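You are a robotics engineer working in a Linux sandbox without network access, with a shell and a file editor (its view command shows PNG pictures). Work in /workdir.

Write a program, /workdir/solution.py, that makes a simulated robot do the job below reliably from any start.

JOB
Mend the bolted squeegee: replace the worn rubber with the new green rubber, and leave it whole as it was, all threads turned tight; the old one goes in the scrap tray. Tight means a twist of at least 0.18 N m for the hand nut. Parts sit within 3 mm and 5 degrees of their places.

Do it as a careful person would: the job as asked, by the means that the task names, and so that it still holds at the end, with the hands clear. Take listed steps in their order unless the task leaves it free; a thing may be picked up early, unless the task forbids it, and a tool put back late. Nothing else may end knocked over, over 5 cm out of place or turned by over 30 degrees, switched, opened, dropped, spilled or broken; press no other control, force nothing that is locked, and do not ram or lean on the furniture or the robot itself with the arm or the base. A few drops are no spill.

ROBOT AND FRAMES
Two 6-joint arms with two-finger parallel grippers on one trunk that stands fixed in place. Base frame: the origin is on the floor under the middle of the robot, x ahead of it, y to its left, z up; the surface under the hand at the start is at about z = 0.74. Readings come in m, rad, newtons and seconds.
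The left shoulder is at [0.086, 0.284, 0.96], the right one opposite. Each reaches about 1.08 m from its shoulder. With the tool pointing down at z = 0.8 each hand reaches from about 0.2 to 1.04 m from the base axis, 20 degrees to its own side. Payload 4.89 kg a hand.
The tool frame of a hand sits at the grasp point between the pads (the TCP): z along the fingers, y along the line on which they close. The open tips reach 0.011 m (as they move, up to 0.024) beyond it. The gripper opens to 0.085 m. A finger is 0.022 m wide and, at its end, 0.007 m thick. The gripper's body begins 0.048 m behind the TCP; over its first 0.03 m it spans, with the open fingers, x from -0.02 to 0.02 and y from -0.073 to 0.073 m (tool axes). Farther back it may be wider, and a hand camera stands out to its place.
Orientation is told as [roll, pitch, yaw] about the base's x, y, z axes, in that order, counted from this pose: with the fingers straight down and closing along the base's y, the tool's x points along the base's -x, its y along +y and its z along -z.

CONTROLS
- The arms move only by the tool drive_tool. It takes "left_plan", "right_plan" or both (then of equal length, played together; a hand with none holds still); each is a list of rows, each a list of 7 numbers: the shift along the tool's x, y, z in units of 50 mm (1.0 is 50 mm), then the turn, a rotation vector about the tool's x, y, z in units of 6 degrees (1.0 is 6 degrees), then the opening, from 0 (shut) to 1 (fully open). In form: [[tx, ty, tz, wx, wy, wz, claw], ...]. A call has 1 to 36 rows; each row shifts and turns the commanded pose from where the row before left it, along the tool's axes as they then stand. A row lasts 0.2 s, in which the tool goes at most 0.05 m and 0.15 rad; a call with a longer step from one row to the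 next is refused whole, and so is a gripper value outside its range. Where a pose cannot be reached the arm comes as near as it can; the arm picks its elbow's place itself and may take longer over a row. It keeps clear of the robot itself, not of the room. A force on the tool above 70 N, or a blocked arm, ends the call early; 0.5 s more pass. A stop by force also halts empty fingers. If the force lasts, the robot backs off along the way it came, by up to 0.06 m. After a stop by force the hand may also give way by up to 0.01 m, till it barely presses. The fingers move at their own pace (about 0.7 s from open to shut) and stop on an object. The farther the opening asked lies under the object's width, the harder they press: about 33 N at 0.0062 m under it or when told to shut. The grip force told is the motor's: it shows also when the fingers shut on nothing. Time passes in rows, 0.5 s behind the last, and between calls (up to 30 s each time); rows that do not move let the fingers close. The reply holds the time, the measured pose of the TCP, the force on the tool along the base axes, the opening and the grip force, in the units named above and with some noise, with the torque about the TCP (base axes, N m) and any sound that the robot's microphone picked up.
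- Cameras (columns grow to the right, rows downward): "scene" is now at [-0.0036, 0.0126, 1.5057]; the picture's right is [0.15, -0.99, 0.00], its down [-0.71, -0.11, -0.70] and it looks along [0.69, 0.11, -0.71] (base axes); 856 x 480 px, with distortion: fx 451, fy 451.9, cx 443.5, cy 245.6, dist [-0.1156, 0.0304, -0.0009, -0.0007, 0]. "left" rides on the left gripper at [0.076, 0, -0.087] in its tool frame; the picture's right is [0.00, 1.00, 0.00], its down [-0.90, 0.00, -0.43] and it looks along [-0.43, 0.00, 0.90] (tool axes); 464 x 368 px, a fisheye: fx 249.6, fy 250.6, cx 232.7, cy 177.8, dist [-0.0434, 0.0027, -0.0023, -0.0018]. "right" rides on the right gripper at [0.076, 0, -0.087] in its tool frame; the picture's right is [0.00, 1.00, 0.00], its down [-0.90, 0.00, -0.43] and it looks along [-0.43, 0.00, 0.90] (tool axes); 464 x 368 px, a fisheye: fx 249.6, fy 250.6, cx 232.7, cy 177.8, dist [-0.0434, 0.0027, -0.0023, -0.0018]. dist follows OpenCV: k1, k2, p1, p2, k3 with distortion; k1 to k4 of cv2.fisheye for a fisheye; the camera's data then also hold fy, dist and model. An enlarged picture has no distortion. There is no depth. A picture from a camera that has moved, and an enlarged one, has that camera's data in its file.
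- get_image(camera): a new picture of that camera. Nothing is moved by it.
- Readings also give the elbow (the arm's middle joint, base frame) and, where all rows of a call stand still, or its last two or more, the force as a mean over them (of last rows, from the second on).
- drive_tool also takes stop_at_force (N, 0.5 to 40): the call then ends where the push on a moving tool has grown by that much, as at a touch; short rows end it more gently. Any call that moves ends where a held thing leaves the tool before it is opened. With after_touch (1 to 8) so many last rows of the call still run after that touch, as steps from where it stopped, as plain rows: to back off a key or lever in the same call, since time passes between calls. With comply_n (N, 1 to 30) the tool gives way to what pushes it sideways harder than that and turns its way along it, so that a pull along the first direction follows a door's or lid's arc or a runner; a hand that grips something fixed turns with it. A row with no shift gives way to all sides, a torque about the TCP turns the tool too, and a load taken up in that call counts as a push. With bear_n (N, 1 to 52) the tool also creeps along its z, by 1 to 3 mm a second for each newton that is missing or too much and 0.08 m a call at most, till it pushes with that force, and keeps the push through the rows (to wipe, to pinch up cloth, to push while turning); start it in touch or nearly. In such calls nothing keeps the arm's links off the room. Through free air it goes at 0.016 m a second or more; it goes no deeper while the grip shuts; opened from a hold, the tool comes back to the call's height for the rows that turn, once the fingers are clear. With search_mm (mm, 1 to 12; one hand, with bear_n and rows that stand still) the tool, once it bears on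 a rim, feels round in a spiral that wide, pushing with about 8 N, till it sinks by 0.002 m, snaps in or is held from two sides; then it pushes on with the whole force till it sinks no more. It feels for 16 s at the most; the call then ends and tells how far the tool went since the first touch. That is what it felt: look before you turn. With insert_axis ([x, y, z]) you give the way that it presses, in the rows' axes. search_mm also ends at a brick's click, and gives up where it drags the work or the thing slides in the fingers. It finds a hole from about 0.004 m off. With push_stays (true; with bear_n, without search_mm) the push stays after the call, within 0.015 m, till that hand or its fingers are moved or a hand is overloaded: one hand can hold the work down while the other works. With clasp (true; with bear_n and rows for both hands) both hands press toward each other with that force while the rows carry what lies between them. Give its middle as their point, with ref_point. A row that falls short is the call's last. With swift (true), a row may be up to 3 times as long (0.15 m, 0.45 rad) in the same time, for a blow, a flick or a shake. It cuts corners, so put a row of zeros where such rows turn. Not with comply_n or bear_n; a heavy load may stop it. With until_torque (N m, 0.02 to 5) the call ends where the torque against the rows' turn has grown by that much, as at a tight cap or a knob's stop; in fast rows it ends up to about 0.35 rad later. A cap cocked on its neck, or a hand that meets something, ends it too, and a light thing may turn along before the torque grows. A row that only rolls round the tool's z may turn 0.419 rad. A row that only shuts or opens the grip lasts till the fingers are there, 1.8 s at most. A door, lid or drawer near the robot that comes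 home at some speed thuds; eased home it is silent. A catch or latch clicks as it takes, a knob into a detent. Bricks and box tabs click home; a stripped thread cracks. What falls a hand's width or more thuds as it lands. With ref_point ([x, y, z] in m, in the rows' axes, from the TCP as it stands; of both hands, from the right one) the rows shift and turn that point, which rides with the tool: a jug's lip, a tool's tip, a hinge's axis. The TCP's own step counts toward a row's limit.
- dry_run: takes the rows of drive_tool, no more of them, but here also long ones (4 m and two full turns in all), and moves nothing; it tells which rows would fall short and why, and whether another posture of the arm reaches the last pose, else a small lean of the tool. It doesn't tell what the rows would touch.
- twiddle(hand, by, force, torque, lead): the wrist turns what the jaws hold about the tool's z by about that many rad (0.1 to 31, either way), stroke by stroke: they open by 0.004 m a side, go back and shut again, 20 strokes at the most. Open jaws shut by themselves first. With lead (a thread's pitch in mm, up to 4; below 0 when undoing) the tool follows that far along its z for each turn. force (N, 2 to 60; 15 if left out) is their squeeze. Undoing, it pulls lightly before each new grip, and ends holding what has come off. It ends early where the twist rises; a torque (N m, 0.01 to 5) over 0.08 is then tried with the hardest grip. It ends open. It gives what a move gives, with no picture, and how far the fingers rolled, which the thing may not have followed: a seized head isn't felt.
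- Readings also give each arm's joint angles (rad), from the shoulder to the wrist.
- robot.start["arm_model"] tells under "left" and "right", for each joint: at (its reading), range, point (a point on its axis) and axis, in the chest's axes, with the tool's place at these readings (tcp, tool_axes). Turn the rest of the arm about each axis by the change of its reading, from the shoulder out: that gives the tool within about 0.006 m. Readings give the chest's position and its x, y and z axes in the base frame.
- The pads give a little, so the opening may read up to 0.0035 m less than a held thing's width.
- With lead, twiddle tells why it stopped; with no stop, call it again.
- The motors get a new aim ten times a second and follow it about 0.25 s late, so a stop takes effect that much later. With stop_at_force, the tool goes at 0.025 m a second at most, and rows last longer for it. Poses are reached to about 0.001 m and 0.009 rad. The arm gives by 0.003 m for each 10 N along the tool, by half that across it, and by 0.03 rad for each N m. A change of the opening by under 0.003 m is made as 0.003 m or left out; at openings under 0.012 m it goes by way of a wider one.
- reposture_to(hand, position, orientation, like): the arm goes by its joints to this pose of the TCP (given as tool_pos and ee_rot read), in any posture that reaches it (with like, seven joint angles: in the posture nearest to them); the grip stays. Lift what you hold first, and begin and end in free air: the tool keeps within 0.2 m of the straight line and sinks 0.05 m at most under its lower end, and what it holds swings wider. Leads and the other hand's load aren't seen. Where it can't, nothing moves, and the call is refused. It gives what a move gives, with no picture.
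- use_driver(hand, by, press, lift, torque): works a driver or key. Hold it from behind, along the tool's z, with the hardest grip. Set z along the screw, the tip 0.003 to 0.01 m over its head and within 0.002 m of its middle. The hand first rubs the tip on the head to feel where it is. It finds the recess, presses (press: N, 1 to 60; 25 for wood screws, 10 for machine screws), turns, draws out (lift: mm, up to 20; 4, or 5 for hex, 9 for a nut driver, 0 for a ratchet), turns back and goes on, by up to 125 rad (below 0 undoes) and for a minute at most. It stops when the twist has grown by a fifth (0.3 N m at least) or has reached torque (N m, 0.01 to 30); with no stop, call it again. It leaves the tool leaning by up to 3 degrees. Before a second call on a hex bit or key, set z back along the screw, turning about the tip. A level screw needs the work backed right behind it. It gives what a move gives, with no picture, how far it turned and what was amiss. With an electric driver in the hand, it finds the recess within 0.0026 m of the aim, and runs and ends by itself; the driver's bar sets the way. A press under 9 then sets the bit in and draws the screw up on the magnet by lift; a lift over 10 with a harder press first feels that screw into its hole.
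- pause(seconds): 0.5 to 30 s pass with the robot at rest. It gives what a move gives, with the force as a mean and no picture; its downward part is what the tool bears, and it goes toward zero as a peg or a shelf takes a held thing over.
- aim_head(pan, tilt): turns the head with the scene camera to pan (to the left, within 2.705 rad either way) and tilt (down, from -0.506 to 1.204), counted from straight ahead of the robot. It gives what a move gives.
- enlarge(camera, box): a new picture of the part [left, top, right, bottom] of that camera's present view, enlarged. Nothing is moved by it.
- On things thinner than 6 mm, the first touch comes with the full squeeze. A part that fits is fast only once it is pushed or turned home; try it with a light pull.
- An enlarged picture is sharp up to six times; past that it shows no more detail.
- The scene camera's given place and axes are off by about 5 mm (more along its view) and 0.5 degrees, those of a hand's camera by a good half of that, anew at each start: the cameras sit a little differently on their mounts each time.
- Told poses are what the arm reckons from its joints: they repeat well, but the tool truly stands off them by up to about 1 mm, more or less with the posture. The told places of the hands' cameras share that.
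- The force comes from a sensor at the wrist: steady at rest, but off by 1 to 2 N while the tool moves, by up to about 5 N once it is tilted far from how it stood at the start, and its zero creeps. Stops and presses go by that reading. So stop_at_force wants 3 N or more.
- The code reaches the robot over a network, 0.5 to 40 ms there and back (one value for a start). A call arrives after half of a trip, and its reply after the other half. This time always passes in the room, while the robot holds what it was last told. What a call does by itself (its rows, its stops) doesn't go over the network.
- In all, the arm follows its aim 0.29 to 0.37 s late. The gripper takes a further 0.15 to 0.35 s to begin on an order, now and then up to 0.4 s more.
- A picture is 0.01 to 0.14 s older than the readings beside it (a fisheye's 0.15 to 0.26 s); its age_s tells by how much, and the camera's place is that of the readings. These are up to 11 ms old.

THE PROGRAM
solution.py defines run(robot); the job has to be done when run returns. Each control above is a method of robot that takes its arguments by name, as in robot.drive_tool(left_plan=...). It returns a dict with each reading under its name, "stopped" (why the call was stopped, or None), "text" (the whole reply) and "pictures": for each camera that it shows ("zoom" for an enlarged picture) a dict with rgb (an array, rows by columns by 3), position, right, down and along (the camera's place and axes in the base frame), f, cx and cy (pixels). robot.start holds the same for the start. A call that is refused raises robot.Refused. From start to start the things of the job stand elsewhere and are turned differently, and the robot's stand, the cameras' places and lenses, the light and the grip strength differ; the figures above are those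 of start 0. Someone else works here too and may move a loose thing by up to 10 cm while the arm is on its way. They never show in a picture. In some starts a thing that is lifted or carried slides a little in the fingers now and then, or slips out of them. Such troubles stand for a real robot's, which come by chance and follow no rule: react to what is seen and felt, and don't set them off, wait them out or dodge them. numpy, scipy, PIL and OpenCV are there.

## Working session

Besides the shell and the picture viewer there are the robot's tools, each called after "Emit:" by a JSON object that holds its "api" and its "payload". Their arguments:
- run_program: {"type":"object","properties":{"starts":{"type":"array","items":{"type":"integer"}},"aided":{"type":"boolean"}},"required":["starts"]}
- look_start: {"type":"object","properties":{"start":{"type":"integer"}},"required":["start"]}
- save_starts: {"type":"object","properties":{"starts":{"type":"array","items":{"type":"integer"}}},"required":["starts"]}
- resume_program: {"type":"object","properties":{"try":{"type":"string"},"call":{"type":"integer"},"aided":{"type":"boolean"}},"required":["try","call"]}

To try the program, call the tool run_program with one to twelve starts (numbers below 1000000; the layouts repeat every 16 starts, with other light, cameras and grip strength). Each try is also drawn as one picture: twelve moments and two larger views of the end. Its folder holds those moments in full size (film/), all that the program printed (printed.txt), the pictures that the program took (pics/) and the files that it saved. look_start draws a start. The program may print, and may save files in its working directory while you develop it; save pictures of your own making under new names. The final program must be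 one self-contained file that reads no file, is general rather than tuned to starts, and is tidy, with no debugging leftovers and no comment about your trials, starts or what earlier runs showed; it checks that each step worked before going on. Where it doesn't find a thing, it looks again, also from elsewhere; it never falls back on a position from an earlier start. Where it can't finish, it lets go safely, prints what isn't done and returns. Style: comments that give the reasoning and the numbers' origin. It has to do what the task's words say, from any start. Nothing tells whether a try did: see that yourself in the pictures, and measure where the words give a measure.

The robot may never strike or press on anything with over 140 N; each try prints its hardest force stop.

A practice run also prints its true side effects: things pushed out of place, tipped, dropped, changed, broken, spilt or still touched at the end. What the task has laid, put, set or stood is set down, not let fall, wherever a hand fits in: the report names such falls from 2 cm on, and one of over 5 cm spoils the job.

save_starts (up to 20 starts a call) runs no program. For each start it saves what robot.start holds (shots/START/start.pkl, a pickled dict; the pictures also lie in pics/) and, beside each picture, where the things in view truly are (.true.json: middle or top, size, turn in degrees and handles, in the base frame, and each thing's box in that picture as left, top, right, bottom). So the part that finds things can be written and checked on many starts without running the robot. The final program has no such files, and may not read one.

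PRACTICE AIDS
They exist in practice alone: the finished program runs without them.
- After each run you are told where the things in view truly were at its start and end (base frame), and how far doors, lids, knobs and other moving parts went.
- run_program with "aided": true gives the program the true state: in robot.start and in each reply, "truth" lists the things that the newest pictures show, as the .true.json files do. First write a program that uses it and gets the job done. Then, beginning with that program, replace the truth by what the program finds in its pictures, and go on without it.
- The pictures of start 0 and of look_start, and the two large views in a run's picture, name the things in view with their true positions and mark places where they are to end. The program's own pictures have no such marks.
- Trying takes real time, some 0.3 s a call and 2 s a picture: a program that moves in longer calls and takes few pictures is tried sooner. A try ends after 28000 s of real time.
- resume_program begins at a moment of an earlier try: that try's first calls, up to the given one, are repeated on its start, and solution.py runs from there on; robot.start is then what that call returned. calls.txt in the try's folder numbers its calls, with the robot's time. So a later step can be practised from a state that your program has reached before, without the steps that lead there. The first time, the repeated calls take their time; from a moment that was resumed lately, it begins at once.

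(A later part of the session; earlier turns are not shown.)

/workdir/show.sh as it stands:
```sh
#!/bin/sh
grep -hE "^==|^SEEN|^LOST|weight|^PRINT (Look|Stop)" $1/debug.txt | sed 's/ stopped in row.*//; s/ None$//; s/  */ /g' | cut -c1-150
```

```bash
cd /workdir && sed -n 401,800p src/e_job.py
```

```text
    def hold(self, hand, part):
        """Note that the fingers have shut on a part, which centres it between them."""
        grasp, by_edge = inv(hand.pose) @ part.pose, hand.gap < 0.5 * part.size[1]
        hand.load, hand.width = part, part.size[2] if by_edge else hand.gap
        hand.grasp = shifted(grasp, [0, -grasp[1, 3], 0]) if part.is_nut else squared(grasp, by_edge)
        if part in self.stack:
            self.stack.remove(part)

    def lift(self, hand):
        """Slowly and straight up, levelling the part, so that it comes off the studs without catching."""
        held = hand.aim @ hand.grasp
        tool = hand.leaned(uprighted(level(held[:3, 3], yaw_of(held)) @ inv(hand.grasp)), 0)
        hand.move(hand.leaned(hand.hanging(tool, max(hand.aim[2, 3] - hand.overhang(hand.aim), self.clear)), 0), 3 * MM, rest=2)

    def check_grasp(self, hand, view):
        """Measure how the held part sits in the fingers now.  Tells whether that was clear."""
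        part, shape = hand.load, hand.load.held_shape
        part.pose = view.tool @ hand.grasp
        view.screens = view.gripper
        if part.is_nut:
            freedom, guesses = HELD_NUT, lobe_turns(fit([view], shape, part.pose, HELD_NUT, 8.0).pose)
        else:
            # A held strip's ends are out of the picture.  Its sides give its distance to about 2 %;
            # its holes tell that better, and they alone tell how far along it is held.
            taken = view.tool @ squared(hand.grasp)
            sides = fit([view], shape[:1], taken, HELD_STRIP, 12.0).pose
            distances = [taken] + [shifted(sides, share * (sides[:3, 3] - view.pose[:3, 3])) for share in np.arange(-0.03, 0.031, 0.01)]
            freedom, guesses = HELD_STRIP, [pose @ pose_of([along * MM, 0, 0]) for pose in distances for along in np.arange(-15, 15.1, 0.75)]
        found = fit([view], shape, likeliest([view], shape if part.is_nut else shape[1:], guesses), freedom, 0)
        DEBUG(self, [view], part, found, held=inv(view.tool) @ found.pose, was=hand.grasp)
        if found.share > 0.5:
            part.pose, hand.grasp = found.pose, inv(view.tool) @ found.pose
        return found.share > 0.5

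    def let_go(self, hand):
        """Open round the part, and draw the fingers straight back from it."""
        part, hand.load = hand.load, None
        if part:
            part.pose = hand.pose @ hand.grasp
        hand.grip(min(OPEN, hand.gap + 0.012))
        hand.move(nudged(hand.aim, [0, 0, -0.03, 0, 0, 0]), 6 * MM)

    def set_down(self, hand, floor):
        """Lower the held part until it touches, and let go if that is at the level expected."""
        drop = hand.aim[2, 3] - hand.overhang(hand.aim) - floor
        if drop > 0.015 and hand.move(shifted(hand.aim, (0.012 - drop) * UP), 5 * MM, stop_at_force=3):
            return False
        hand.move(hand.hanging(hand.aim, floor - 8 * MM), 1.5 * MM, stop_at_force=3)
        self.let_go(hand)
        return True

    def put_aside(self, hand, near=None, hands=None):
        """Lay the held part on the bare table."""
        part = hand.load
        self.lift(hand)
        for _ in range(3):
            spot = self.free_spot(part, (hand.pose[:3, 3] if near is None else near) * [1, 1, 0] + self.table * UP, hands or [hand])
            if part.is_nut:
                spot = level(spot[:3, 3], yaw_of(hand.aim @ hand.grasp))
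            else:
                spot = min((spot, spot @ part.half_turn), key=lambda p: abs(hand.wrist(p @ inv(hand.grasp)) - hand.wrist(hand.aim)))
            hand.travel(hand.hanging(uprighted(spot @ inv(hand.grasp)), self.clear - 6 * MM), self.clear)
            if self.set_down(hand, self.table):
                part.pose = level([*part.pose[:2, 3], self.table], yaw_of(part.pose))
                return
            self.blot(self.bare, spot, part.box)
        raise GiveUp(f"no room on the table for the {part.name}")

    def recover(self, hand, trouble):
        """After a mishap: note where the part fell, open the fingers and lift them off."""
        print(f"Once more: {trouble}.")
        LOG("LOST", trouble, hand.reply["clock"], hand.pose[:3, 3], (hand.reply["stopped"] or "")[:60])
        if hand.load:
            fallen = hand.pose @ hand.grasp
            hand.load.pose, hand.load = level([*fallen[:2, 3], self.table + 0.015], yaw_of(fallen)), None
            hand.grip(0.0)
            if hand.gap > 4 * MM:  # it has only tipped over between the fingers
                hand.move(hand.hanging(hand.aim, self.table), 3 * MM, stop_at_force=3)
        if hand.gap > 4 * MM:
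            hand.grip(min(OPEN, hand.gap + 0.01))
        hand.move(hand.leaned(shifted(hand.aim, 0.03 * UP), 0), 0.01)

    def bring(self, hand, part, put, arrived=None, then=None):
        """Take a part and put() it somewhere, till arrived() says so; if it is lost, find it and begin again."""
        attempt, balked_at = 0, None
        for _ in range(24):
            try:
                if hand.load is not part:
                    self.locate(hand, part, then)
                    if arrived and arrived():
                        return
                    again = balked_at is not None and norm(balked_at - part.pose[:3, 3]) < 0.015
                    attempt, balked_at = attempt + 1 if again else 0, part.pose[:3, 3]
                    if part is self.bar:
                        self.clear_groove(hand)
                    if not part.is_nut and (attempt % 4 == 3 or self.hugs_tray(part)):
                        self.drag(hand, part, attempt)
                    self.pick(hand, part, then, attempt)
                    balked_at = None
                put()
                if not arrived:
                    return
            except Lost as trouble:
                if hand.load:
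                    balked_at = None
                self.recover(hand, trouble)
        raise GiveUp(f"cannot get the {part.name} to its place")

    # -- onto the studs -------------------------------------------------------

    def line_up(self, part, taken):
        """Measure the held part and the squeegee in one picture, which cancels most of the camera's
        errors.  Gives the reading of the tool's pose with the part's holes right on the studs' tops."""
        hand = self.left

        def tool_at(height):
            place = self.squeegee.pose @ at_height(part.seat, height)
            if part.is_nut:
                place = level(place[:3, 3], yaw_of(self.over_stud(part, 0) @ hand.grasp))
            return place @ inv(hand.grasp)

        for _ in range(3):
            view = self.sight(hand, self.squeegee, lambda: tool_at(STUD_TOP + 0.012))
            clear = self.check_grasp(hand, view)
            # One picture does not tell a nut that slid up from one that slid sideways.
            slid = part.is_nut and norm((hand.grasp - taken)[:3, 3]) > 1.2 * MM
            if slid or not clear or tilt_of(hand.grasp) > 0.15:
                self.put_aside(hand)
                raise Lost(f"the {part.name} has shifted in the fingers")
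            if apart(view.tool @ hand.grasp, tool_at(STUD_TOP + 0.012) @ hand.grasp, part.box) < 3 * MM:
                break
        return hand.pose @ inv(view.tool) @ tool_at(STUD_TOP)

    def lower_onto_studs(self, part, depth):
        """Lower the held part till its underside is so far under the studs' tops.  Gives the tool's
        height at which it would touch them.

        The holes are 1.2 mm wider than the studs, about one step of the arm's joints.  A part that
        sits on the studs is lifted and tried again, on a spiral out to 2 mm."""
        hand, taken = self.left, self.left.grasp
        for attempt in range(18):
            if attempt % 6 == 0:
                goal = self.line_up(part, taken)
            radius, angle = 0.5 * MM * math.sqrt(max(0, attempt - 1)), 2.4 * attempt  # the golden angle spreads them evenly
            hand.home_in(shifted(goal, [radius * math.cos(angle), radius * math.sin(angle), 3 * MM]), part.size[0] / 3)
            hand.move(shifted(hand.aim, (goal[2, 3] - depth - hand.pose[2, 3]) * UP), 1.2 * MM, stop_at_force=3.5)
            LOG("  sunk", attempt, round((goal[2, 3] - hand.pose[2, 3]) * 1000, 1), (hand.pose[:2, 3] - goal[:2, 3]) @ self.squeegee.pose[:2, :2] * 1000,
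                round(math.degrees(wrap(yaw_of(hand.pose) - yaw_of(goal))), 2), hand.force, bool(hand.reply["stopped"]))
            if goal[2, 3] - hand.pose[2, 3] > 3.5 * MM:
                return goal[2, 3]
            hand.move(at_height(hand.aim, goal[2, 3] + (0.012 if attempt % 6 == 5 else 3 * MM)), 3 * MM)
        self.put_aside(hand)
        raise Lost(f"the {part.name} does not go onto the studs")

    def fit_strip(self, part):
        """Put the rubber or the bar onto the studs, and see that it lies flat in its place."""
        hand = self.left

        def put():
            on_top = self.lower_onto_studs(part, 7 * MM)
            hand.move(at_height(hand.aim, on_top - STUD_TOP + part.seat[2, 3] - 4 * MM), 2 * MM, stop_at_force=5)
            LOG("  seated", (on_top - hand.pose[2, 3]) * 1000, hand.force, bool(hand.reply["stopped"]))
            self.let_go(hand)

        def seated():
            if norm(part.pose[:2, 3] - self.squeegee.pose[:2, 3]) > 0.04:
                return False
            self.sight(hand, self.squeegee, lambda: self.over(hand, self.squeegee.pose @ part.seat, 0.075))
            seat = self.squeegee.pose @ part.seat
            ways = [part.pose] if part.is_rubber else [part.pose, part.pose @ part.half_turn]
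            LOG("  off seat", min(apart(pose, seat, part.box) for pose in ways) * 1000)
            return min(apart(pose, seat, part.box) for pose in ways) < 3 * MM

        self.bring(hand, part, put, seated, self.squeegee.pose)
        self.stack.append(part)
        self.note(self.squeegee, self.squeegee.pose)

    # -- the nuts -------------------------------------------------------------

    def regrip(self, nut, raised, wrist):
        """Open, turn the wrist back, centre on the stud anew and shut.  Gives the
        upward force and the twist that the sensor reads with open fingers."""
        hand = self.left
        hand.load = None
        back = hand.roll(hand.wrist(hand.aim) - wrist, 0.41, NUT_OPENING)
        hand.drive([(hand.aim, NUT_OPENING)] + back + back[-1:] * 3)
        idle = hand.force[2], hand.twist
        view = hand.look()
        found = self.measure([view], self.squeegee, self.squeegee.pose, LYING)
        if found.share > 0.6:
            self.note(self.squeegee, found.pose)
        miss = carried(self.squeegee.pose @ nut.seat, (raised + self.tcp_height(nut)) * UP) - view.tool[:3, 3]
        LOG("  regrip", np.round(miss * 1000, 1), round(math.degrees(yaw_of(self.squeegee.pose)), 1), idle)
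        steps = [(shifted(hand.aim, miss), NUT_OPENING)] if norm(miss) > 1.2 * MM else []
        hand.drive(steps + [(steps[0][0] if steps else hand.aim, 0.0)] * 2)
        if abs(hand.gap - nut.size[1] + 1.5 * MM) > 4 * MM:
            raise Lost(f"the fingers did not close on {nut.name}")
        return idle

    def pressed_turn(self, angle, pace, press, **stops):
        """Turn the held nut while pushing the squeegee onto the table, so that it does not turn along."""
        hand = self.left
        down = nudged(hand.aim, [0, 0, press, 0, 0, 0])
        hand.drive([(down, 0.0)] * 2)
        before = hand.wrist(hand.pose)
        stopped = hand.drive(hand.roll(angle, pace, 0.0, PITCH), **stops)
        LOG("  turn", round(before - hand.wrist(hand.pose), 2), hand.force, hand.reply["left_torque"], (hand.reply["stopped"] or "")[:70])
        return stopped, (before - hand.wrist(hand.pose)) / (2 * math.pi)

    def straddle(self, nut):
        """Lower the open fingers round a nut on its stud."""
        hand = self.left
        self.sight(hand, self.squeegee, lambda: self.over_stud(nut, 0.055), 0.045)
        tool = hand.with_wrist(self.over_stud(nut, self.tcp_height(nut)), hand.wrist(hand.aim))
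        hand.move(shifted(tool, 0.022 * UP), 0.01, NUT_OPENING)
        if hand.move(tool, 4 * MM, stop_at_force=5):
            raise Lost(f"the fingers met something beside {nut.name}")

    def unscrew(self, nut):
        """Turn the nut between the fingers off its stud; ends holding it."""
        hand, turns = self.left, 0.0
        while turns < 14:
            idle, _ = self.regrip(nut, min(turns, 6) * PITCH, -WRIST_RANGE)
            if turns == 0:
                turns -= self.pressed_turn(-1.2, 0.15, 4.5 * MM)[1]
                hand.drive([(nudged(hand.aim, [0, 0, -4.5 * MM, 0, 0, 0]), 0.0)])
            angle = WRIST_RANGE - hand.wrist(hand.aim)
            hand.drive(hand.roll(-angle, 0.41, 0.0, PITCH))
            turns += angle / (2 * math.pi)
            # The stud's thread stands 6 mm into the nut.  A nut that still holds lifts
            # the squeegee with it: about 5 N, against 0.1 N for the nut alone.
            if turns > 5.6:
                rest = hand.aim
                hand.move(shifted(rest, 3 * MM * UP), 3 * MM, rest=4)
                LOG("  pull", turns, hand.force[2] - idle)
                if idle - hand.force[2] < 2:
                    nut.pose = at_height(nut.pose, hand.pose[2, 3] - self.tcp_height(nut))
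                    self.hold(hand, nut)
                    return
                hand.move(rest, 3 * MM)
        raise GiveUp(f"{nut.name} does not come off")

    def take_off_nut(self, nut):
        hand = self.left
        for _ in range(4):
            try:
                self.straddle(nut)
                self.unscrew(nut)
                # Well in front of the squeegee no strip is carried over it, and so none can fall on it.
                front = np.array([self.squeegee.pose[0, 3] - 0.18, hand.pose[1, 3], 0])
                return self.bring(hand, nut, lambda: self.put_aside(hand, front))
            except Lost as trouble:
                self.recover(hand, trouble)
        raise GiveUp(f"cannot get hold of {nut.name}")

    def wrench(self, nut):
        """Turn a nut that has met the bar on in small steps, reading the twist at rest after each.
        Tells whether it got tight.

        The aim is 0.3 N m: well over the 0.18 asked, and under the 0.5 at which the pads slip.
        From 0.2 on the twist rises steeply, so a nut that takes 0.3 rad more is left at that."""
        hand = self.left
        _, idle = self.regrip(nut, 0.0, WRIST_RANGE)
        hand.drive([(nudged(hand.aim, [0, 0, 5.5 * MM, 0, 0, 0]), 0.0)] * 2)
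        twists = [0.0]
        while len(twists) < 30 and twists[-1] < 0.3 and sum(twist > 0.2 for twist in twists) < 6:
            hand.drive(hand.roll(0.05 if twists[-1] > 0.12 else 0.08, 0.1, 0.0) * 2)
            twists.append(hand.twist - idle)
        LOG("  wrench", np.array(twists), hand.force)
        hand.grip(NUT_OPENING)
        hand.move(nudged(hand.aim, [0, 0, -5.5 * MM, 0, 0, 0]), 3 * MM)
        return max(twists) > 0.22

    def tighten(self, nut):
        """Run down the nut between the fingers and turn it tight.  Tells whether it got tight."""
        turns = 0.0
        while turns < 10:
            self.regrip(nut, max(0.0, 6 - turns) * PITCH, WRIST_RANGE)
            # It meets the bar after about 6 turns; slower rows there stop the wrist sooner.
            met, turned = self.pressed_turn(2 * WRIST_RANGE, 0.3 if turns < 5 else 0.09, 4 * MM, until_torque=0.12)
            if met and self.wrench(nut):
                return True
            turns += max(turned, 0.3)
        return False

    def is_down(self, nut):
        """Whether the picture shows a nut right down on the bar."""
        hand = self.left
        view = self.sight(hand, self.squeegee, lambda: self.over_stud(nut, 0.055), 0.045)
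        view.screens = view.gripper
        seen = likeliest([view], nut.shape, [shifted(pose, up * MM * UP) for up in range(-1, 8) for pose in lobe_turns(nut.pose)])
        LOG("  nut up by", (seen[2, 3] - nut.pose[2, 3]) * 1000, agreement([view], nut.shape, seen))
        return seen[2, 3] - nut.pose[2, 3] < 2.5 * MM

    def screw_on(self, nut):
        """Set the held nut on its stud and tighten it; if it does not run down, take it off again."""
        hand = self.left
        self.lower_onto_studs(nut, 8 * MM)
        hand.load = None
        self.stack.append(nut)
        try:
            tight = self.tighten(nut)
        except Lost:
            self.stack.remove(nut)
            raise
        self.let_go(hand)
        if not (tight and self.is_down(nut)):
            self.take_off_nut(nut)
            raise Lost(f"{nut.name} did not take the thread")

    # -- the tray -------------------------------------------------------------

    def scrap_worn_rubber(self):
        """The left hand lays it where both hands reach; the right one takes it on to the tray."""
        left, hand, worn, tray = self.left, self.right, self.worn, self.tray
        between = np.array([self.squeegee.pose[0, 3] - 0.1, self.squeegee.pose[1, 3] - 0.2, 0])
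        self.bring(left, worn, lambda: self.put_aside(left, between, [left, hand]))
        self.park(left)
        self.calibrate(hand, worn)

        def above(along=0.0, nearer=0.0):
            place = shifted(tray.pose, -nearer * np.sign(tray.pose[0, 1]) * tray.pose[:3, 1])
            tool = min((place @ way @ inv(hand.grasp) for way in (np.eye(4), tray.half_turn)),
                       key=lambda p: abs(hand.wrist(p) - hand.wrist(hand.aim)))
            tool = at_height(nudged(tool, [along, 0, 0, 0, 0, 0]), self.clear + 0.02)
            tool = hand.leaned(tool, 0.025, tray.pose[:3, 0])
            return hand.hanging(tool, self.clear - 4 * MM)

        def put():
            # From beside it the rubber does not hide the tray, and from 50 mm along its end is in view.
            self.sight(hand, tray, lambda: above(0.05, 0.085))
            hand.travel(above(), self.clear)
            if not self.set_down(hand, self.table + 4 * MM):
                self.put_aside(hand)

        def in_tray():
            if norm(worn.pose[:2, 3] - tray.pose[:2, 3]) > 0.12:
                return False
            self.sight(hand, tray, lambda: hand.leaned(nudged(self.over(hand, tray.pose, 0.1), [0.04, 0, 0, 0, 0, 0])))
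            outline = carried(inv(tray.pose) @ worn.pose, corners(worn.box))
            LOG("  in tray", np.abs(outline).max(axis=0) * 1000)
            return np.all(np.abs(outline) < tray.box[1] - [0, 0, 8 * MM])

        self.bring(hand, worn, put, in_tray)
        self.park(hand)

    # -- all of it ------------------------------------------------------------

    def get_ready(self):
        for hand in (self.right, self.left):
            self.park(hand)
        self.survey([self.squeegee, self.green, self.tray], np.array([0.75, 0.1, self.table]), 0.6)
        self.blot(self.bare, self.green.pose, SPARES_BOARD)
        self.feel_table()
        self.calibrate(self.left, self.squeegee)

    def withdraw(self):
        """Set down whatever is still held, and take the hands away."""
        for hand in (self.left, self.right):
            try:
                hand.aim = hand.pose
                try:
                    if hand.load:
                        self.put_aside(hand)
                except (GiveUp, Lost):
                    if hand.load:
                        self.set_down(hand, self.table)
                self.let_go(hand)
                self.park(hand)
            except (GiveUp, Lost, self.robot.Refused) as trouble:
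                print(f"The {hand.side} hand stays where it is: {trouble}.")

    def steps(self):
        left, bar = self.left, self.bar
        return [("look round", self.get_ready),
                *[(f"take off {nut.name}", lambda nut=nut: self.take_off_nut(nut)) for nut in self.nuts],
                ("take off the clamp bar", lambda: self.bring(left, bar, lambda: self.put_aside(left, left.pose[:3, 3] + [-0.1, 0.2, 0]))),
                ("put the worn rubber in the scrap tray", self.scrap_worn_rubber),
                ("put on the green rubber", lambda: self.fit_strip(self.green)),
                ("put on the clamp bar", lambda: self.fit_strip(bar)),
                *[(f"put on and tighten {nut.name}", lambda nut=nut: self.bring(left, nut, lambda: self.screw_on(nut))) for nut in self.nuts],
                ("take the hands away", lambda: self.park(left))]


def run(robot):
    job = Job(robot)
    steps = job.steps()
    for number, (name, step) in enumerate(steps):
        LOG(f"== {name}", job.left.reply["clock"])
        try:
            step()
        except (GiveUp, Lost, robot.Refused) as trouble:
            print(f"Stopped: {trouble}.")
            print("Not done: " + "; ".join(name for name, _ in steps[number:]) + ".")
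            job.withdraw()
            return
    print("The squeegee is mended.")
```

Emit:
{"api": "run_program", "payload": {"starts": [1,4,15,9,12,6], "aided": true}}

```text
start 1: the program ran to its end; ended at 1158 s after 617 calls; force stops 0; side effects: none; picture: runs/033_start1/film.png
truly, at the start (base frame, m): squeegee handle middle [0.904, 0.218, 0.758], turned -98.0 degrees; green rubber middle [0.911, 0.569, 0.765], turned -123.0 degrees; clamp bar middle [0.876, 0.222, 0.76], turned -98.0 degrees; hand nut middle [0.886, 0.297, 0.773], turned -98.0 degrees; hand nut middle [0.876, 0.222, 0.773], turned -98.0 degrees; hand nut middle [0.866, 0.148, 0.773], turned -98.0 degrees; worn rubber middle [0.865, 0.224, 0.751], turned -98.0 degrees; scrap tray top [0.97, -0.127, 0.744], turned -90.0 degrees; spares board middle [0.911, 0.569, 0.75], turned -123.0 degrees; scrap tray middle [0.97, -0.127, 0.755], turned -90.0 degrees
truly, at the end (base frame, m): squeegee handle middle [0.913, 0.273, 0.758], turned -95.0 degrees; green rubber middle [0.873, 0.277, 0.751], turned -95.0 degrees; clamp bar middle [0.914, 0.311, 0.759], turned -95.0 degrees; hand nut middle [0.7, 0.301, 0.748], turned 65.0 degrees; hand nut middle [0.699, 0.221, 0.748], turned 62.0 degrees; hand nut middle [0.699, 0.141, 0.748], turned 65.0 degrees; worn rubber middle [0.975, -0.13, 0.748], turned -90.0 degrees; scrap tray top [0.97, -0.127, 0.744], turned -90.0 degrees; folded teal t-shirt middle [0.755, -0.529, 0.792], turned -90.0 degrees; folded teal t-shirt middle [0.762, -0.523, 0.771], turned -89.0 degrees; folded teal t-shirt middle [0.754, -0.531, 0.75], turned -91.0 degrees
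Stopped: the left hand cannot reach [1.06 0.34 0.8 ].
Not done: put on the clamp bar.

start 4: the program ran to its end; ended at 1177 s after 655 calls; force stops 0; side effects: none; picture: runs/033_start4/film.png
truly, at the start (base frame, m): squeegee handle middle [0.775, 0.12, 0.758], turned -123.0 degrees; green rubber middle [0.847, 0.402, 0.765], turned -108.0 degrees; clamp bar middle [0.751, 0.136, 0.76], turned -123.0 degrees; hand nut middle [0.793, 0.198, 0.773], turned -123.0 degrees; hand nut middle [0.751, 0.136, 0.773], turned -123.0 degrees; hand nut middle [0.71, 0.073, 0.773], turned -123.0 degrees; worn rubber middle [0.742, 0.142, 0.751], turned -123.0 degrees; scrap tray top [0.825, -0.242, 0.744], turned -96.0 degrees; scrap tray middle [0.825, -0.242, 0.755], turned -96.0 degrees; spares board middle [0.847, 0.402, 0.75], turned -108.0 degrees
truly, at the end (base frame, m): squeegee handle middle [0.851, 0.173, 0.758], turned -120.0 degrees; green rubber middle [0.816, 0.193, 0.751], turned -120.0 degrees; clamp bar middle [0.854, 0.182, 0.752], turned -120.0 degrees; hand nut middle [0.57, 0.2, 0.748], turned 39.0 degrees; hand nut middle [0.571, 0.111, 0.748], turned 43.0 degrees; hand nut middle [0.571, 0.03, 0.748], turned 45.0 degrees; worn rubber middle [0.824, -0.245, 0.748], turned -96.0 degrees; scrap tray top [0.825, -0.242, 0.744], turned -96.0 degrees; folded teal t-shirt middle [0.655, -0.629, 0.792], turned -90.0 degrees; folded teal t-shirt middle [0.662, -0.623, 0.771], turned -89.0 degrees; folded teal t-shirt middle [0.654, -0.631, 0.75], turned -91.0 degrees; spares board middle [0.86, 0.438, 0.75], turned -107.0 degrees
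Stopped: cannot get the clamp bar to its place.
Not done: put on the clamp bar.

start 15: the program ran to its end; ended at 1234 s after 698 calls; force stops 0; side effects: none; picture: runs/033_start15/film.png
truly, at the start (base frame, m): squeegee handle middle [0.815, 0.215, 0.758], turned -137.0 degrees; green rubber middle [0.848, 0.57, 0.765], turned -112.0 degrees; clamp bar middle [0.796, 0.236, 0.76], turned -137.0 degrees; hand nut middle [0.851, 0.287, 0.773], turned -137.0 degrees; hand nut middle [0.796, 0.236, 0.773], turned -137.0 degrees; hand nut middle [0.741, 0.184, 0.773], turned -137.0 degrees; worn rubber middle [0.788, 0.244, 0.751], turned -137.0 degrees; scrap tray top [0.9, -0.121, 0.744], turned -92.0 degrees; spares board middle [0.848, 0.57, 0.75], turned -112.0 degrees; scrap tray middle [0.9, -0.121, 0.755], turned -92.0 degrees
truly, at the end (base frame, m): squeegee handle middle [0.861, 0.24, 0.758], turned -137.0 degrees; green rubber middle [0.834, 0.27, 0.751], turned -137.0 degrees; clamp bar middle [0.886, 0.268, 0.758], turned -137.0 degrees; hand nut middle [0.621, 0.29, 0.748], turned 30.0 degrees; hand nut middle [0.62, 0.201, 0.748], turned 29.0 degrees; hand nut middle [0.62, 0.111, 0.748], turned 27.0 degrees; worn rubber middle [0.901, -0.123, 0.748], turned -92.0 degrees; scrap tray top [0.9, -0.121, 0.744], turned -92.0 degrees; folded teal t-shirt middle [0.655, -0.529, 0.792], turned -90.0 degrees; folded teal t-shirt middle [0.662, -0.523, 0.771], turned -89.0 degrees; folded teal t-shirt middle [0.654, -0.531, 0.75], turned -91.0 degrees; spares board middle [0.848, 0.57, 0.75], turned -112.0 degrees
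Stopped: cannot get the clamp bar to its place.
Not done: put on the clamp bar.

start 9: the program ran to its end; ended at 1143 s after 624 calls; force stops 0; side effects: none; picture: runs/033_start9/film.png
truly, at the start (base frame, m): squeegee handle middle [0.733, 0.15, 0.758], turned -97.0 degrees; green rubber middle [0.94, 0.481, 0.765], turned -100.0 degrees; clamp bar middle [0.705, 0.154, 0.76], turned -97.0 degrees; hand nut middle [0.714, 0.228, 0.773], turned -97.0 degrees; hand nut middle [0.705, 0.154, 0.773], turned -97.0 degrees; hand nut middle [0.695, 0.079, 0.773], turned -97.0 degrees; worn rubber middle [0.694, 0.155, 0.751], turned -97.0 degrees; scrap tray top [0.939, -0.134, 0.744], turned -101.0 degrees
truly, at the end (base frame, m): squeegee handle middle [0.752, 0.101, 0.758], turned -92.0 degrees; green rubber middle [0.712, 0.102, 0.751], turned -92.0 degrees; clamp bar middle [0.747, 0.054, 0.758], turned -92.0 degrees; hand nut middle [0.53, 0.231, 0.748], turned 63.0 degrees; hand nut middle [0.53, 0.15, 0.748], turned 67.0 degrees; hand nut middle [0.53, 0.07, 0.748], turned 71.0 degrees; worn rubber middle [0.943, -0.138, 0.748], turned -102.0 degrees; scrap tray top [0.939, -0.134, 0.744], turned -101.0 degrees; folded teal t-shirt middle [0.705, -0.579, 0.792], turned -90.0 degrees; folded teal t-shirt middle [0.712, -0.573, 0.771], turned -89.0 degrees; folded teal t-shirt middle [0.704, -0.581, 0.75], turned -91.0 degrees
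Stopped: cannot get the clamp bar to its place.
Not done: put on the clamp bar.

start 12: the program ran to its end; ended at 1145 s after 641 calls; force stops 0; side effects: none; picture: runs/033_start12/film.png
truly, at the start (base frame, m): squeegee handle middle [0.842, 0.129, 0.758], turned -38.0 degrees; green rubber middle [0.891, 0.414, 0.765], turned -103.0 degrees; clamp bar middle [0.825, 0.106, 0.76], turned -38.0 degrees; hand nut middle [0.765, 0.152, 0.773], turned -38.0 degrees; hand nut middle [0.825, 0.106, 0.773], turned -38.0 degrees; hand nut middle [0.884, 0.06, 0.773], turned -38.0 degrees; worn rubber middle [0.818, 0.097, 0.751], turned -38.0 degrees; scrap tray top [0.9, -0.208, 0.744], turned -96.0 degrees; scrap tray middle [0.9, -0.208, 0.755], turned -96.0 degrees; spares board middle [0.891, 0.414, 0.75], turned -103.0 degrees
truly, at the end (base frame, m): squeegee handle middle [0.795, 0.177, 0.758], turned -37.0 degrees; green rubber middle [0.769, 0.145, 0.751], turned -37.0 degrees; clamp bar middle [0.774, 0.189, 0.758], turned -37.0 degrees; hand nut middle [0.639, 0.151, 0.748], turned 124.0 degrees; hand nut middle [0.649, 0.06, 0.748], turned 127.0 degrees; hand nut middle [0.662, -0.024, 0.748], turned 127.0 degrees; worn rubber middle [0.902, -0.21, 0.748], turned -96.0 degrees; scrap tray top [0.901, -0.208, 0.744], turned -96.0 degrees; folded teal t-shirt middle [0.655, -0.629, 0.792], turned -90.0 degrees; folded teal t-shirt middle [0.662, -0.623, 0.771], turned -89.0 degrees; folded teal t-shirt middle [0.654, -0.631, 0.75], turned -91.0 degrees
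Stopped: cannot get the clamp bar to its place.
Not done: put on the clamp bar.

start 6: the program ran to its end; ended at 1203 s after 674 calls; force stops 0; side effects: none; picture: runs/033_start6/film.png
truly, at the start (base frame, m): squeegee handle middle [0.762, 0.251, 0.758], turned -109.0 degrees; green rubber middle [0.871, 0.565, 0.765], turned -78.0 degrees; clamp bar middle [0.735, 0.26, 0.76], turned -109.0 degrees; hand nut middle [0.759, 0.331, 0.773], turned -109.0 degrees; hand nut middle [0.735, 0.26, 0.773], turned -109.0 degrees; hand nut middle [0.711, 0.189, 0.773], turned -109.0 degrees; worn rubber middle [0.724, 0.263, 0.751], turned -109.0 degrees; scrap tray top [0.88, -0.066, 0.744], turned -71.0 degrees; spares board middle [0.871, 0.565, 0.75], turned -78.0 degrees
truly, at the end (base frame, m): squeegee handle middle [0.767, 0.19, 0.758], turned -105.0 degrees; green rubber middle [0.728, 0.2, 0.751], turned -105.0 degrees; clamp bar middle [0.756, 0.159, 0.758], turned -105.0 degrees; hand nut middle [0.56, 0.329, 0.748], turned 57.0 degrees; hand nut middle [0.559, 0.251, 0.748], turned 58.0 degrees; hand nut middle [0.56, 0.17, 0.748], turned 56.0 degrees; worn rubber middle [0.881, -0.068, 0.748], turned -72.0 degrees; scrap tray top [0.88, -0.066, 0.744], turned -71.0 degrees; folded teal t-shirt middle [0.705, -0.479, 0.792], turned -90.0 degrees; folded teal t-shirt middle [0.712, -0.473, 0.771], turned -89.0 degrees; folded teal t-shirt middle [0.704, -0.481, 0.75], turned -91.0 degrees; spares board middle [0.871, 0.565, 0.75], turned -78.0 degrees
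Stopped: cannot get the clamp bar to its place.
Not done: put on the clamp bar.
```

```bash
cd /workdir && cat inject_bar.py && for s in 1 4 9; do echo "--- $s"; ./show.sh runs/033_start$s | sed -n '/put on the clamp bar/,$p' | head -20; done
```

```text
# ---- practice only: the bar is dropped on the studs ----
_line_up, _bar_drops = Job.line_up, [0]
def _drop_line_up(self, part, taken):
    goal = _line_up(self, part, taken)
    hand = self.left
    if part is self.bar and _bar_drops[0] < 3:
        _bar_drops[0] += 1
        off = [_rng.uniform(-.02, .02), _rng.choice([-1, 1, 1, 1]) * _rng.uniform(.003, .014), 0]
        hand.move(shifted(hand.aim, self.squeegee.pose[:3, :3] @ off), 0.01, rest=1)
        hand.load = None
        hand.grip(0.04)
        hand.load = part
        raise Lost(f"INJ bar {np.round(np.array(off) * 1000)}")
    return goal
Job.line_up = _drop_line_up
--- 1
== put on the clamp bar 583.6
SEEN clamp bar rel [-236. -206. 0.] 6 pitch 0 roll 0 | off [-0.4 1.2 -0.1] true tilt 0 fit 65
 weight clamp bar 1.58 gap 0.0241 attempt 0
LOST INJ bar [-16. 8. 0.] 612.4 [0.89 0.24 0.82] 
SEEN clamp bar rel [-15. 33. 17.] 0 pitch 0 roll 53 | off [-0.3 1.3 0.1] true tilt 128 fit 81
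LOST the clamp bar was pushed out of the groove beside the grip 636.7 [0.89 0.11 0.78]
PRINT Looking for the clamp bar.
SEEN clamp bar rel [-1. 29. 11.] 1 pitch -7 roll 3 | off [ 1.5 15.9 3.8] true tilt 128 fit 127
LOST the clamp bar was pushed out of the groove beside the grip 683.0 [0.9 0.19 0.77] 
SEEN clamp bar rel [-55. 27. 4.] 1 pitch -4 roll 4 | off [ 2.5 37.4 9.9] true tilt 135 fit 148
LOST the clamp bar was pushed out of the groove beside the grip 717.5 [0.9 0.19 0.77] 
PRINT Looking for the clamp bar.
SEEN clamp bar rel [-54. 27. 4.] 1 pitch -5 roll 3 | off [ 2.7 38.2 10.1] true tilt 135 fit 193
LOST the clamp bar was pushed out of the groove beside the grip 758.4 [0.9 0.19 0.77] 
PRINT Looking for the clamp bar.
SEEN clamp bar rel [-54. 27. 4.] 1 pitch -4 roll 3 | off [ 2.4 38.2 10.1] true tilt 135 fit 235
LOST the clamp bar was pushed out of the groove beside the grip 800.6 [0.9 0.19 0.77] 
PRINT Looking for the clamp bar.
SEEN clamp bar rel [-54. 27. 5.] 1 pitch -4 roll 3 | off [ 2.6 37.7 9.3] true tilt 135 fit 277
LOST the clamp bar was pushed out of the groove beside the grip 840.6 [0.9 0.19 0.77] 
--- 4
== put on the clamp bar 582.8
SEEN clamp bar rel [-119. -182. 0.] 32 pitch 0 roll 0 | off [ 0.7 1.1 -0. ] true tilt 0 fit 61
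 weight clamp bar 2.3 gap 0.024 attempt 0
LOST INJ bar [-8. 6. 0.] 610.6 [0.76 0.14 0.81] 
SEEN clamp bar rel [-8. 28. 13.] 0 pitch 0 roll 25 | off [1.3 0.7 0.7] true tilt 155 fit 74
LOST the clamp bar was pushed out of the groove beside the grip 639.2 [0.75 0.09 0.77] 
SEEN clamp bar rel [-90. 28. 13.] 0 pitch 1 roll 24 | off [0.9 0.5 0.6] true tilt 156 fit 86
LOST the fingers met something beside the clamp bar 668.8 [0.81 0.2 0.8 ]
SEEN clamp bar rel [-90. 29. 13.] 1 pitch 0 roll 25 | off [1.5 0.5 0.5] true tilt 156 fit 87
LOST the fingers met something beside the clamp bar 689.4 [0.8 0.17 0.78]
SEEN clamp bar rel [-89. 29. 13.] 0 pitch 0 roll 24 | off [1.7 0.5 0.5] true tilt 156 fit 88
LOST the fingers met something beside the clamp bar 710.0 [0.83 0.23 0.78]
SEEN clamp bar rel [-89. 29. 13.] 1 pitch 0 roll 24 | off [0.9 0.5 0.7] true tilt 156 fit 89
LOST the clamp bar was slid aside, to make room for the fingers 735.5 [0.84 0.23 0.79]
SEEN clamp bar rel [-94. 32. 12.] 0 pitch 0 roll 23 | off [0.8 0.9 0.1] true tilt 158 fit 99
LOST the fingers met something beside the clamp bar 754.4 [0.81 0.2 0.8 ]
SEEN clamp bar rel [-94. 32. 12.] 0 pitch 0 roll 22 | off [ 1.1 1.6 -0.1] true tilt 158 fit 100
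LOST the fingers met something beside the clamp bar 774.7 [0.8 0.17 0.78]
SEEN clamp bar rel [-94. 32. 12.] 0 pitch 0 roll 23 | off [ 1. 1.5 -0.1] true tilt 158 fit 101
LOST the fingers met something beside the clamp bar 795.2 [0.84 0.23 0.78]
--- 9
== put on the clamp bar 588.5
SEEN clamp bar rel [-234. -121. 0.] 6 pitch 0 roll 0 | off [-0.4 0.9 0.4] true tilt 0 fit 62
 weight clamp bar 1.86 gap 0.0239 attempt 0
LOST INJ bar [0. 8. 0.] 617.3 [0.72 0.15 0.81] 
SEEN clamp bar rel [ 2. 33. 17.] 0 pitch 0 roll 56 | off [-0.4 0.4 0.9] true tilt 125 fit 75
LOST the clamp bar was pushed out of the groove beside the grip 646.4 [0.74 0.18 0.77] 
SEEN clamp bar rel [91. 30. 14.] 1 pitch 0 roll 39 | off [-0.4 0.9 0.4] true tilt 141 fit 87
LOST the fingers met something beside the clamp bar 676.5 [0.71 0.06 0.79]
SEEN clamp bar rel [91. 30. 14.] 1 pitch 0 roll 39 | off [-0.1 -0.2 1.4] true tilt 141 fit 97
LOST the fingers met something beside the clamp bar 697.7 [0.74 0.02 0.79]
SEEN clamp bar rel [91. 30. 14.] 1 pitch 0 roll 39 | off [-0. -0.3 0.5] true tilt 141 fit 107
LOST the fingers met something beside the clamp bar 718.9 [0.75 0.1 0.79]
SEEN clamp bar rel [91. 30. 14.] 1 pitch 0 roll 39 | off [-0. -0.2 0.5] true tilt 141 fit 117
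LOST the clamp bar was slid aside, to make room for the fingers 745.6 [0.72 0.02 0.79] 
SEEN clamp bar rel [95. 33. 14.] 1 pitch 0 roll 39 | off [-0. -0.1 0.3] true tilt 141 fit 127
LOST the fingers met something beside the clamp bar 764.6 [0.75 0.06 0.79]
SEEN clamp bar rel [95. 33. 14.] 1 pitch 0 roll 39 | off [0.1 0. 0.5] true tilt 141 fit 128
LOST the fingers met something beside the clamp bar 784.7 [0.75 0.02 0.79]
SEEN clamp bar rel [95. 33. 14.] 1 pitch 0 roll 39 | off [-0.1 0.1 0.7] true tilt 141 fit 129
LOST the fingers met something beside the clamp bar 804.9 [0.71 0.1 0.8 ]
```

View /workdir/runs/033_start9/film.png

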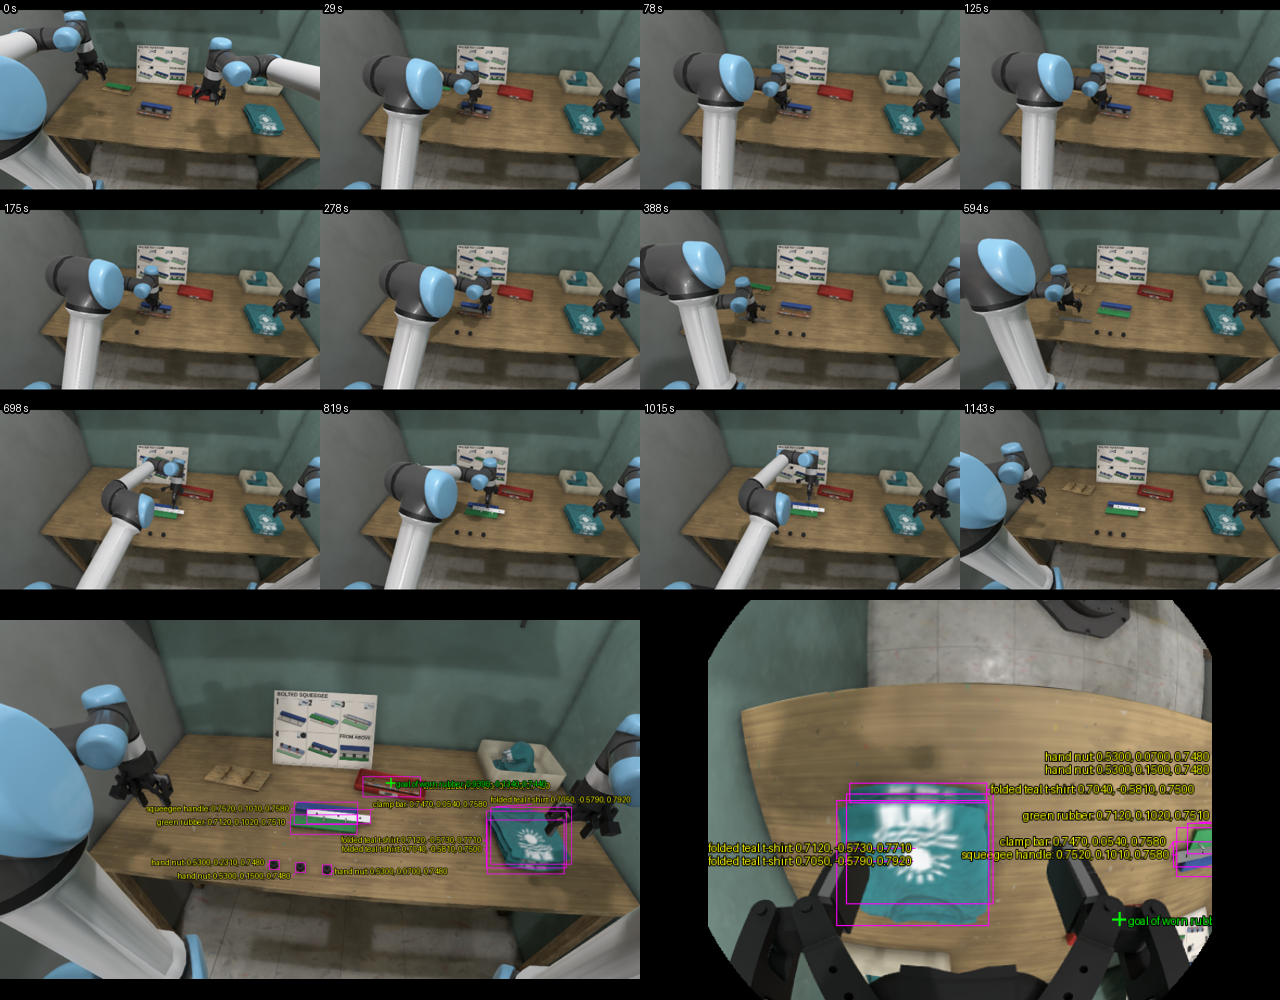

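```bash
cd /workdir && for d in runs/032_start*; do echo "--- $d"; ./show.sh $d | sed -n '/put on the clamp bar/,$p' | grep -vE "weight" | cut -c1-110 | head -14; done
```

```text
--- runs/032_start1
== put on the clamp bar 587.1
SEEN clamp bar rel [-234. -210. 0.] 7 pitch 0 roll 0 | off [-0.8 0.3 -0.1] true tilt 0 fit 65
LOST INJ bar [-16. -12. 0.] 616.5 [0.87 0.24 0.81] 
SEEN clamp bar rel [-16. -68. 0.] 1 pitch 0 roll 0 | off [-0.5 0.6 -0.1] true tilt 0 fit 81
LOST INJ bar [ 14. -13. 0.] 658.4 [0.86 0.21 0.81] 
SEEN clamp bar rel [ 14. -71. 0.] -3 pitch 0 roll 0 | off [-0.7 0.8 -0.1] true tilt 0 fit 97
LOST INJ bar [ 7. -10. 0.] 699.6 [0.87 0.22 0.81] 
SEEN clamp bar rel [-2. 21. 5.] -1 pitch 2 roll -24 | off [-81.1 4. 2.4] true tilt 90 fit 267
PRINT Stopped: cannot make out the clamp bar.
--- runs/032_start12
== put on the clamp bar 634.0
SEEN clamp bar rel [-254. 109. 0.] -53 pitch 0 roll 0 | off [-0.6 -0.5 -0.1] true tilt 0 fit 60
LOST INJ bar [-2. -4. 0.] 661.1 [0.82 0.11 0.82] 
SEEN clamp bar rel [-3. -7. 27.] 0 pitch 0 roll 88 | off [-0.7 -0.5 0. ] true tilt 90 fit 89
LOST the fingers met something beside the clamp bar 685.5 [0.82 0.1 0.8 ]
SEEN clamp bar rel [-3. -6. 27.] 1 pitch 0 roll 86 | off [-0.6 -1. 0.2] true tilt 90 fit 116
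LOST the clamp bar was laid flat, to be taken squarely 733.7 [ 0.79 -0.12 0.81] 
SEEN clamp bar rel [ 95. -184. 12.] -53 pitch 0 roll 86 | off [-1.2 0. 0.1] true tilt 90 fit 124
LOST the clamp bar was laid flat, to be taken squarely 780.4 [ 0.7 -0.21 0.8 ] 
SEEN clamp bar rel [ 93. -338. 12.] -53 pitch 0 roll 88 | off [-1. -0.1 -0.1] true tilt 90 fit 131
LOST the clamp bar was laid flat, to be taken squarely 828.0 [ 0.65 -0.22 0.8 ] 
SEEN clamp bar rel [ 36. -391. 0.] -52 pitch 0 roll 0 | off [-0.9 0.6 -0.1] true tilt 180 fit 142
LOST INJ bar [ 3. -8. 0.] 866.3 [0.83 0.1 0.81] 
SEEN clamp bar rel [ 4. -10. 27.] 0 pitch 0 roll 86 | off [-1.1 -0.6 0.1] true tilt 90 fit 164
--- runs/032_start15
== put on the clamp bar 567.5
SEEN clamp bar rel [ -81. -248. 0.] 46 pitch 0 roll 0 | off [0.6 0.5 0.3] true tilt 0 fit 57
LOST INJ bar [ 12. -11. 0.] 595.1 [0.78 0.23 0.81] 
SEEN clamp bar rel [13. -9. 27.] 0 pitch 0 roll 89 | off [0.5 0.7 0.8] true tilt 90 fit 76
LOST the fingers met something beside the clamp bar 618.3 [0.78 0.24 0.8 ]
PRINT Looking for the clamp bar.
SEEN clamp bar rel [12. -9. 27.] 0 pitch 0 roll 90 | off [0.3 0.5 0.4] true tilt 90 fit 129
LOST the clamp bar was laid flat, to be taken squarely 685.8 [ 0.74 -0.08 0.79] 
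SEEN clamp bar rel [250. 155. 12.] 45 pitch 0 roll 89 | off [0.1 0.4 0.5] true tilt 90 fit 138
LOST the clamp bar was laid flat, to be taken squarely 730.6 [ 0.69 -0.08 0.8 ] 
SEEN clamp bar rel [310. 139. 0.] 46 pitch 0 roll 0 | off [-0.1 0.1 0.3] true tilt 0 fit 149
LOST INJ bar [-15. -10. 0.] 764.4 [0.8 0.25 0.81] 
SEEN clamp bar rel [-14. -67. 0.] 0 pitch 0 roll 0 | off [-0.1 0.9 0.3] true tilt 0 fit 165
LOST INJ bar [1. 7. 0.] 804.7 [0.8 0.23 0.81] 
--- runs/032_start4
== put on the clamp bar 610.8
SEEN clamp bar rel [-126. -173. 0.] 32 pitch 0 roll 0 | off [1.2 0.6 0.1] true tilt 0 fit 71
PRINT Stop! 634.0
LOST the clamp bar slipped out of the fingers 634.0 [0.74 0.15 0.81]
SEEN clamp bar rel [-43. -63. 10.] 9 pitch -2 roll 29 | off [0.8 1.1 0.7] true tilt 29 fit 83
LOST the fingers did not close on the clamp bar 674.1 [0.71 0.2 0.77] 
SEEN clamp bar rel [-44. -59. 4.] 7 pitch 0 roll 0 | off [1.1 0.8 0.8] true tilt 2 fit 93
LOST the fingers met something beside the clamp bar 695.4 [0.71 0.17 0.78]
SEEN clamp bar rel [-44. -60. 4.] 7 pitch 0 roll 0 | off [1.5 0.7 0.8] true tilt 2 fit 94
LOST the clamp bar was laid flat, to be taken squarely 739.9 [0.65 0.4 0.79] 
SEEN clamp bar rel [-142. -205. 0.] 32 pitch 0 roll 0 | off [0.5 0.6 0.1] true tilt 0 fit 96
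LOST INJ bar [ -1. -11. 0.] 770.7 [0.74 0.14 0.81] 
SEEN clamp bar rel [ 2. -74. 0.] 2 pitch 0 roll 0 | off [1.6 0.9 0.1] true tilt 0 fit 112
LOST INJ bar [-0. -9. 0.] 811.4 [0.74 0.13 0.81] 
--- runs/032_start6
== put on the clamp bar 567.4
SEEN clamp bar rel [-162. -145. 0.] 19 pitch 0 roll 0 | off [-0.1 1. -0.1] true tilt 0 fit 56
LOST INJ bar [-17. -11. 0.] 595.0 [0.73 0.28 0.81] 
SEEN clamp bar rel [-16. -66. 0.] 1 pitch 0 roll 0 | off [-0.6 0.2 -0.1] true tilt 0 fit 72
LOST INJ bar [17. -8. 0.] 634.9 [0.72 0.25 0.81] 
SEEN clamp bar rel [16. -9. 27.] 0 pitch 0 roll 89 | off [-0. 1. 0.4] true tilt 90 fit 91
LOST the clamp bar was laid flat, to be taken squarely 683.7 [0.69 0.46 0.8 ] 
SEEN clamp bar rel [-168. -125. 0.] 18 pitch 0 roll 0 | off [-0.3 0.6 -0.1] true tilt 0 fit 103
LOST INJ bar [ 15. -13. 0.] 715.4 [0.72 0.25 0.81] 
SEEN clamp bar rel [ 16. -76. 0.] 1 pitch 0 roll 0 | off [ 0. 0.7 -0.1] true tilt 0 fit 119
LOST INJ bar [-13. -11. 0.] 756.6 [0.73 0.28 0.82] 
SEEN clamp bar rel [-12. -70. 0.] -1 pitch 0 roll 0 | off [-0.9 0.5 -0.1] true tilt 0 fit 135
LOST INJ bar [-10. -10. 0.] 797.4 [0.73 0.27 0.82] 
SEEN clamp bar rel [-11. -64. 0.] 1 pitch 0 roll 0 | off [-0.2 0.5 -0.1] true tilt 0 fit 151
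--- runs/032_start9
== put on the clamp bar 637.1
SEEN clamp bar rel [-222. -114. 0.] 6 pitch 0 roll 0 | off [-0. 0.5 0.4] true tilt 0 fit 68
LOST the fingers did not close on the clamp bar 653.0 [0.62 0.39 0.77] 
SEEN clamp bar rel [-168. -145. 0.] 4 pitch 0 roll 0 | off [-0.3 0.1 0.4] true tilt 0 fit 81
LOST INJ bar [ -9. -14. 0.] 694.6 [0.7 0.17 0.81] 
SEEN clamp bar rel [ -9. -51. 12.] 0 pitch 0 roll 90 | off [-0.7 0.6 0.6] true tilt 90 fit 109
LOST the clamp bar was laid flat, to be taken squarely 746.0 [0.64 0.4 0.8 ] 
SEEN clamp bar rel [-234. -112. 0.] 6 pitch 0 roll 0 | off [-0.5 0.1 0.4] true tilt 180 fit 120
LOST INJ bar [ 2. -14. 0.] 781.0 [0.7 0.15 0.81] 
SEEN clamp bar rel [ 5. -57. 0.] -1 pitch 0 roll 0 | off [0.2 0.3 0.4] true tilt 0 fit 136
LOST the fingers met something beside the clamp bar 810.0 [0.65 0.16 0.77]
SEEN clamp bar rel [ 5. -57. 0.] -1 pitch 0 roll 0 | off [0.3 0.2 0.4] true tilt 0 fit 138
LOST the fingers met something beside the clamp bar 830.8 [0.65 0.12 0.77]
SEEN clamp bar rel [ 5. -57. 0.] -1 pitch 0 roll 0 | off [0.1 0.3 0.4] true tilt 0 fit 140
```

```bash
cd /workdir && for d in runs/01[5-9]_start* runs/02[01]_start*; do [ -f $d/debug.txt ] && awk -v d=$d '/^==/{s=$0} /^LOST/{print d, "|", s, "|", $0}' $d/debug.txt; done | grep -i "slip" | grep -v INJ | sed 's/runs\///; s/  */ /g' | cut -c1-190
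```

```text
019_start4 | == put the worn rubber in the scrap tray 386.2 | LOST the worn rubber slipped out of the fingers 405.2 [ 0.6 -0. 0.81] stopped in row 11 (left hand): the held thing left the too
020_start29 | == put the worn rubber in the scrap tray 377.7 | LOST the worn rubber slipped out of the fingers 398.2 [ 0.66 -0.15 0.81] stopped in row 18 (left hand): the held thing left the
020_start29 | == put on the green rubber 439.2 | LOST the green rubber slipped out of the fingers 560.5 [0.77 0.2 0.81] stopped in row 16 (left hand): the held thing left the tool; the comma
021_start33 | == put on the green rubber 418.0 | LOST the green rubber slipped out of the fingers 544.9 [0.9 0.49 0.81] stopped in row 5 (left hand): the held thing left the tool; the comman
021_start34 | == put the worn rubber in the scrap tray 375.3 | LOST the worn rubber slipped out of the fingers 470.3 [ 0.81 -0.25 0.81] stopped in row 8 (right hand): the held thing left the
021_start40 | == put on the green rubber 426.9 | LOST the green rubber slipped out of the fingers 558.8 [0.88 0.24 0.81] stopped in row 15 (left hand): the held thing left the tool; the comm
021_start42 | == take off the clamp bar 360.9 | LOST the clamp bar slipped out of the fingers 377.2 [0.76 0.1 0.79] stopped in row 7 (left hand): the held thing left the tool; the commanded 
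```

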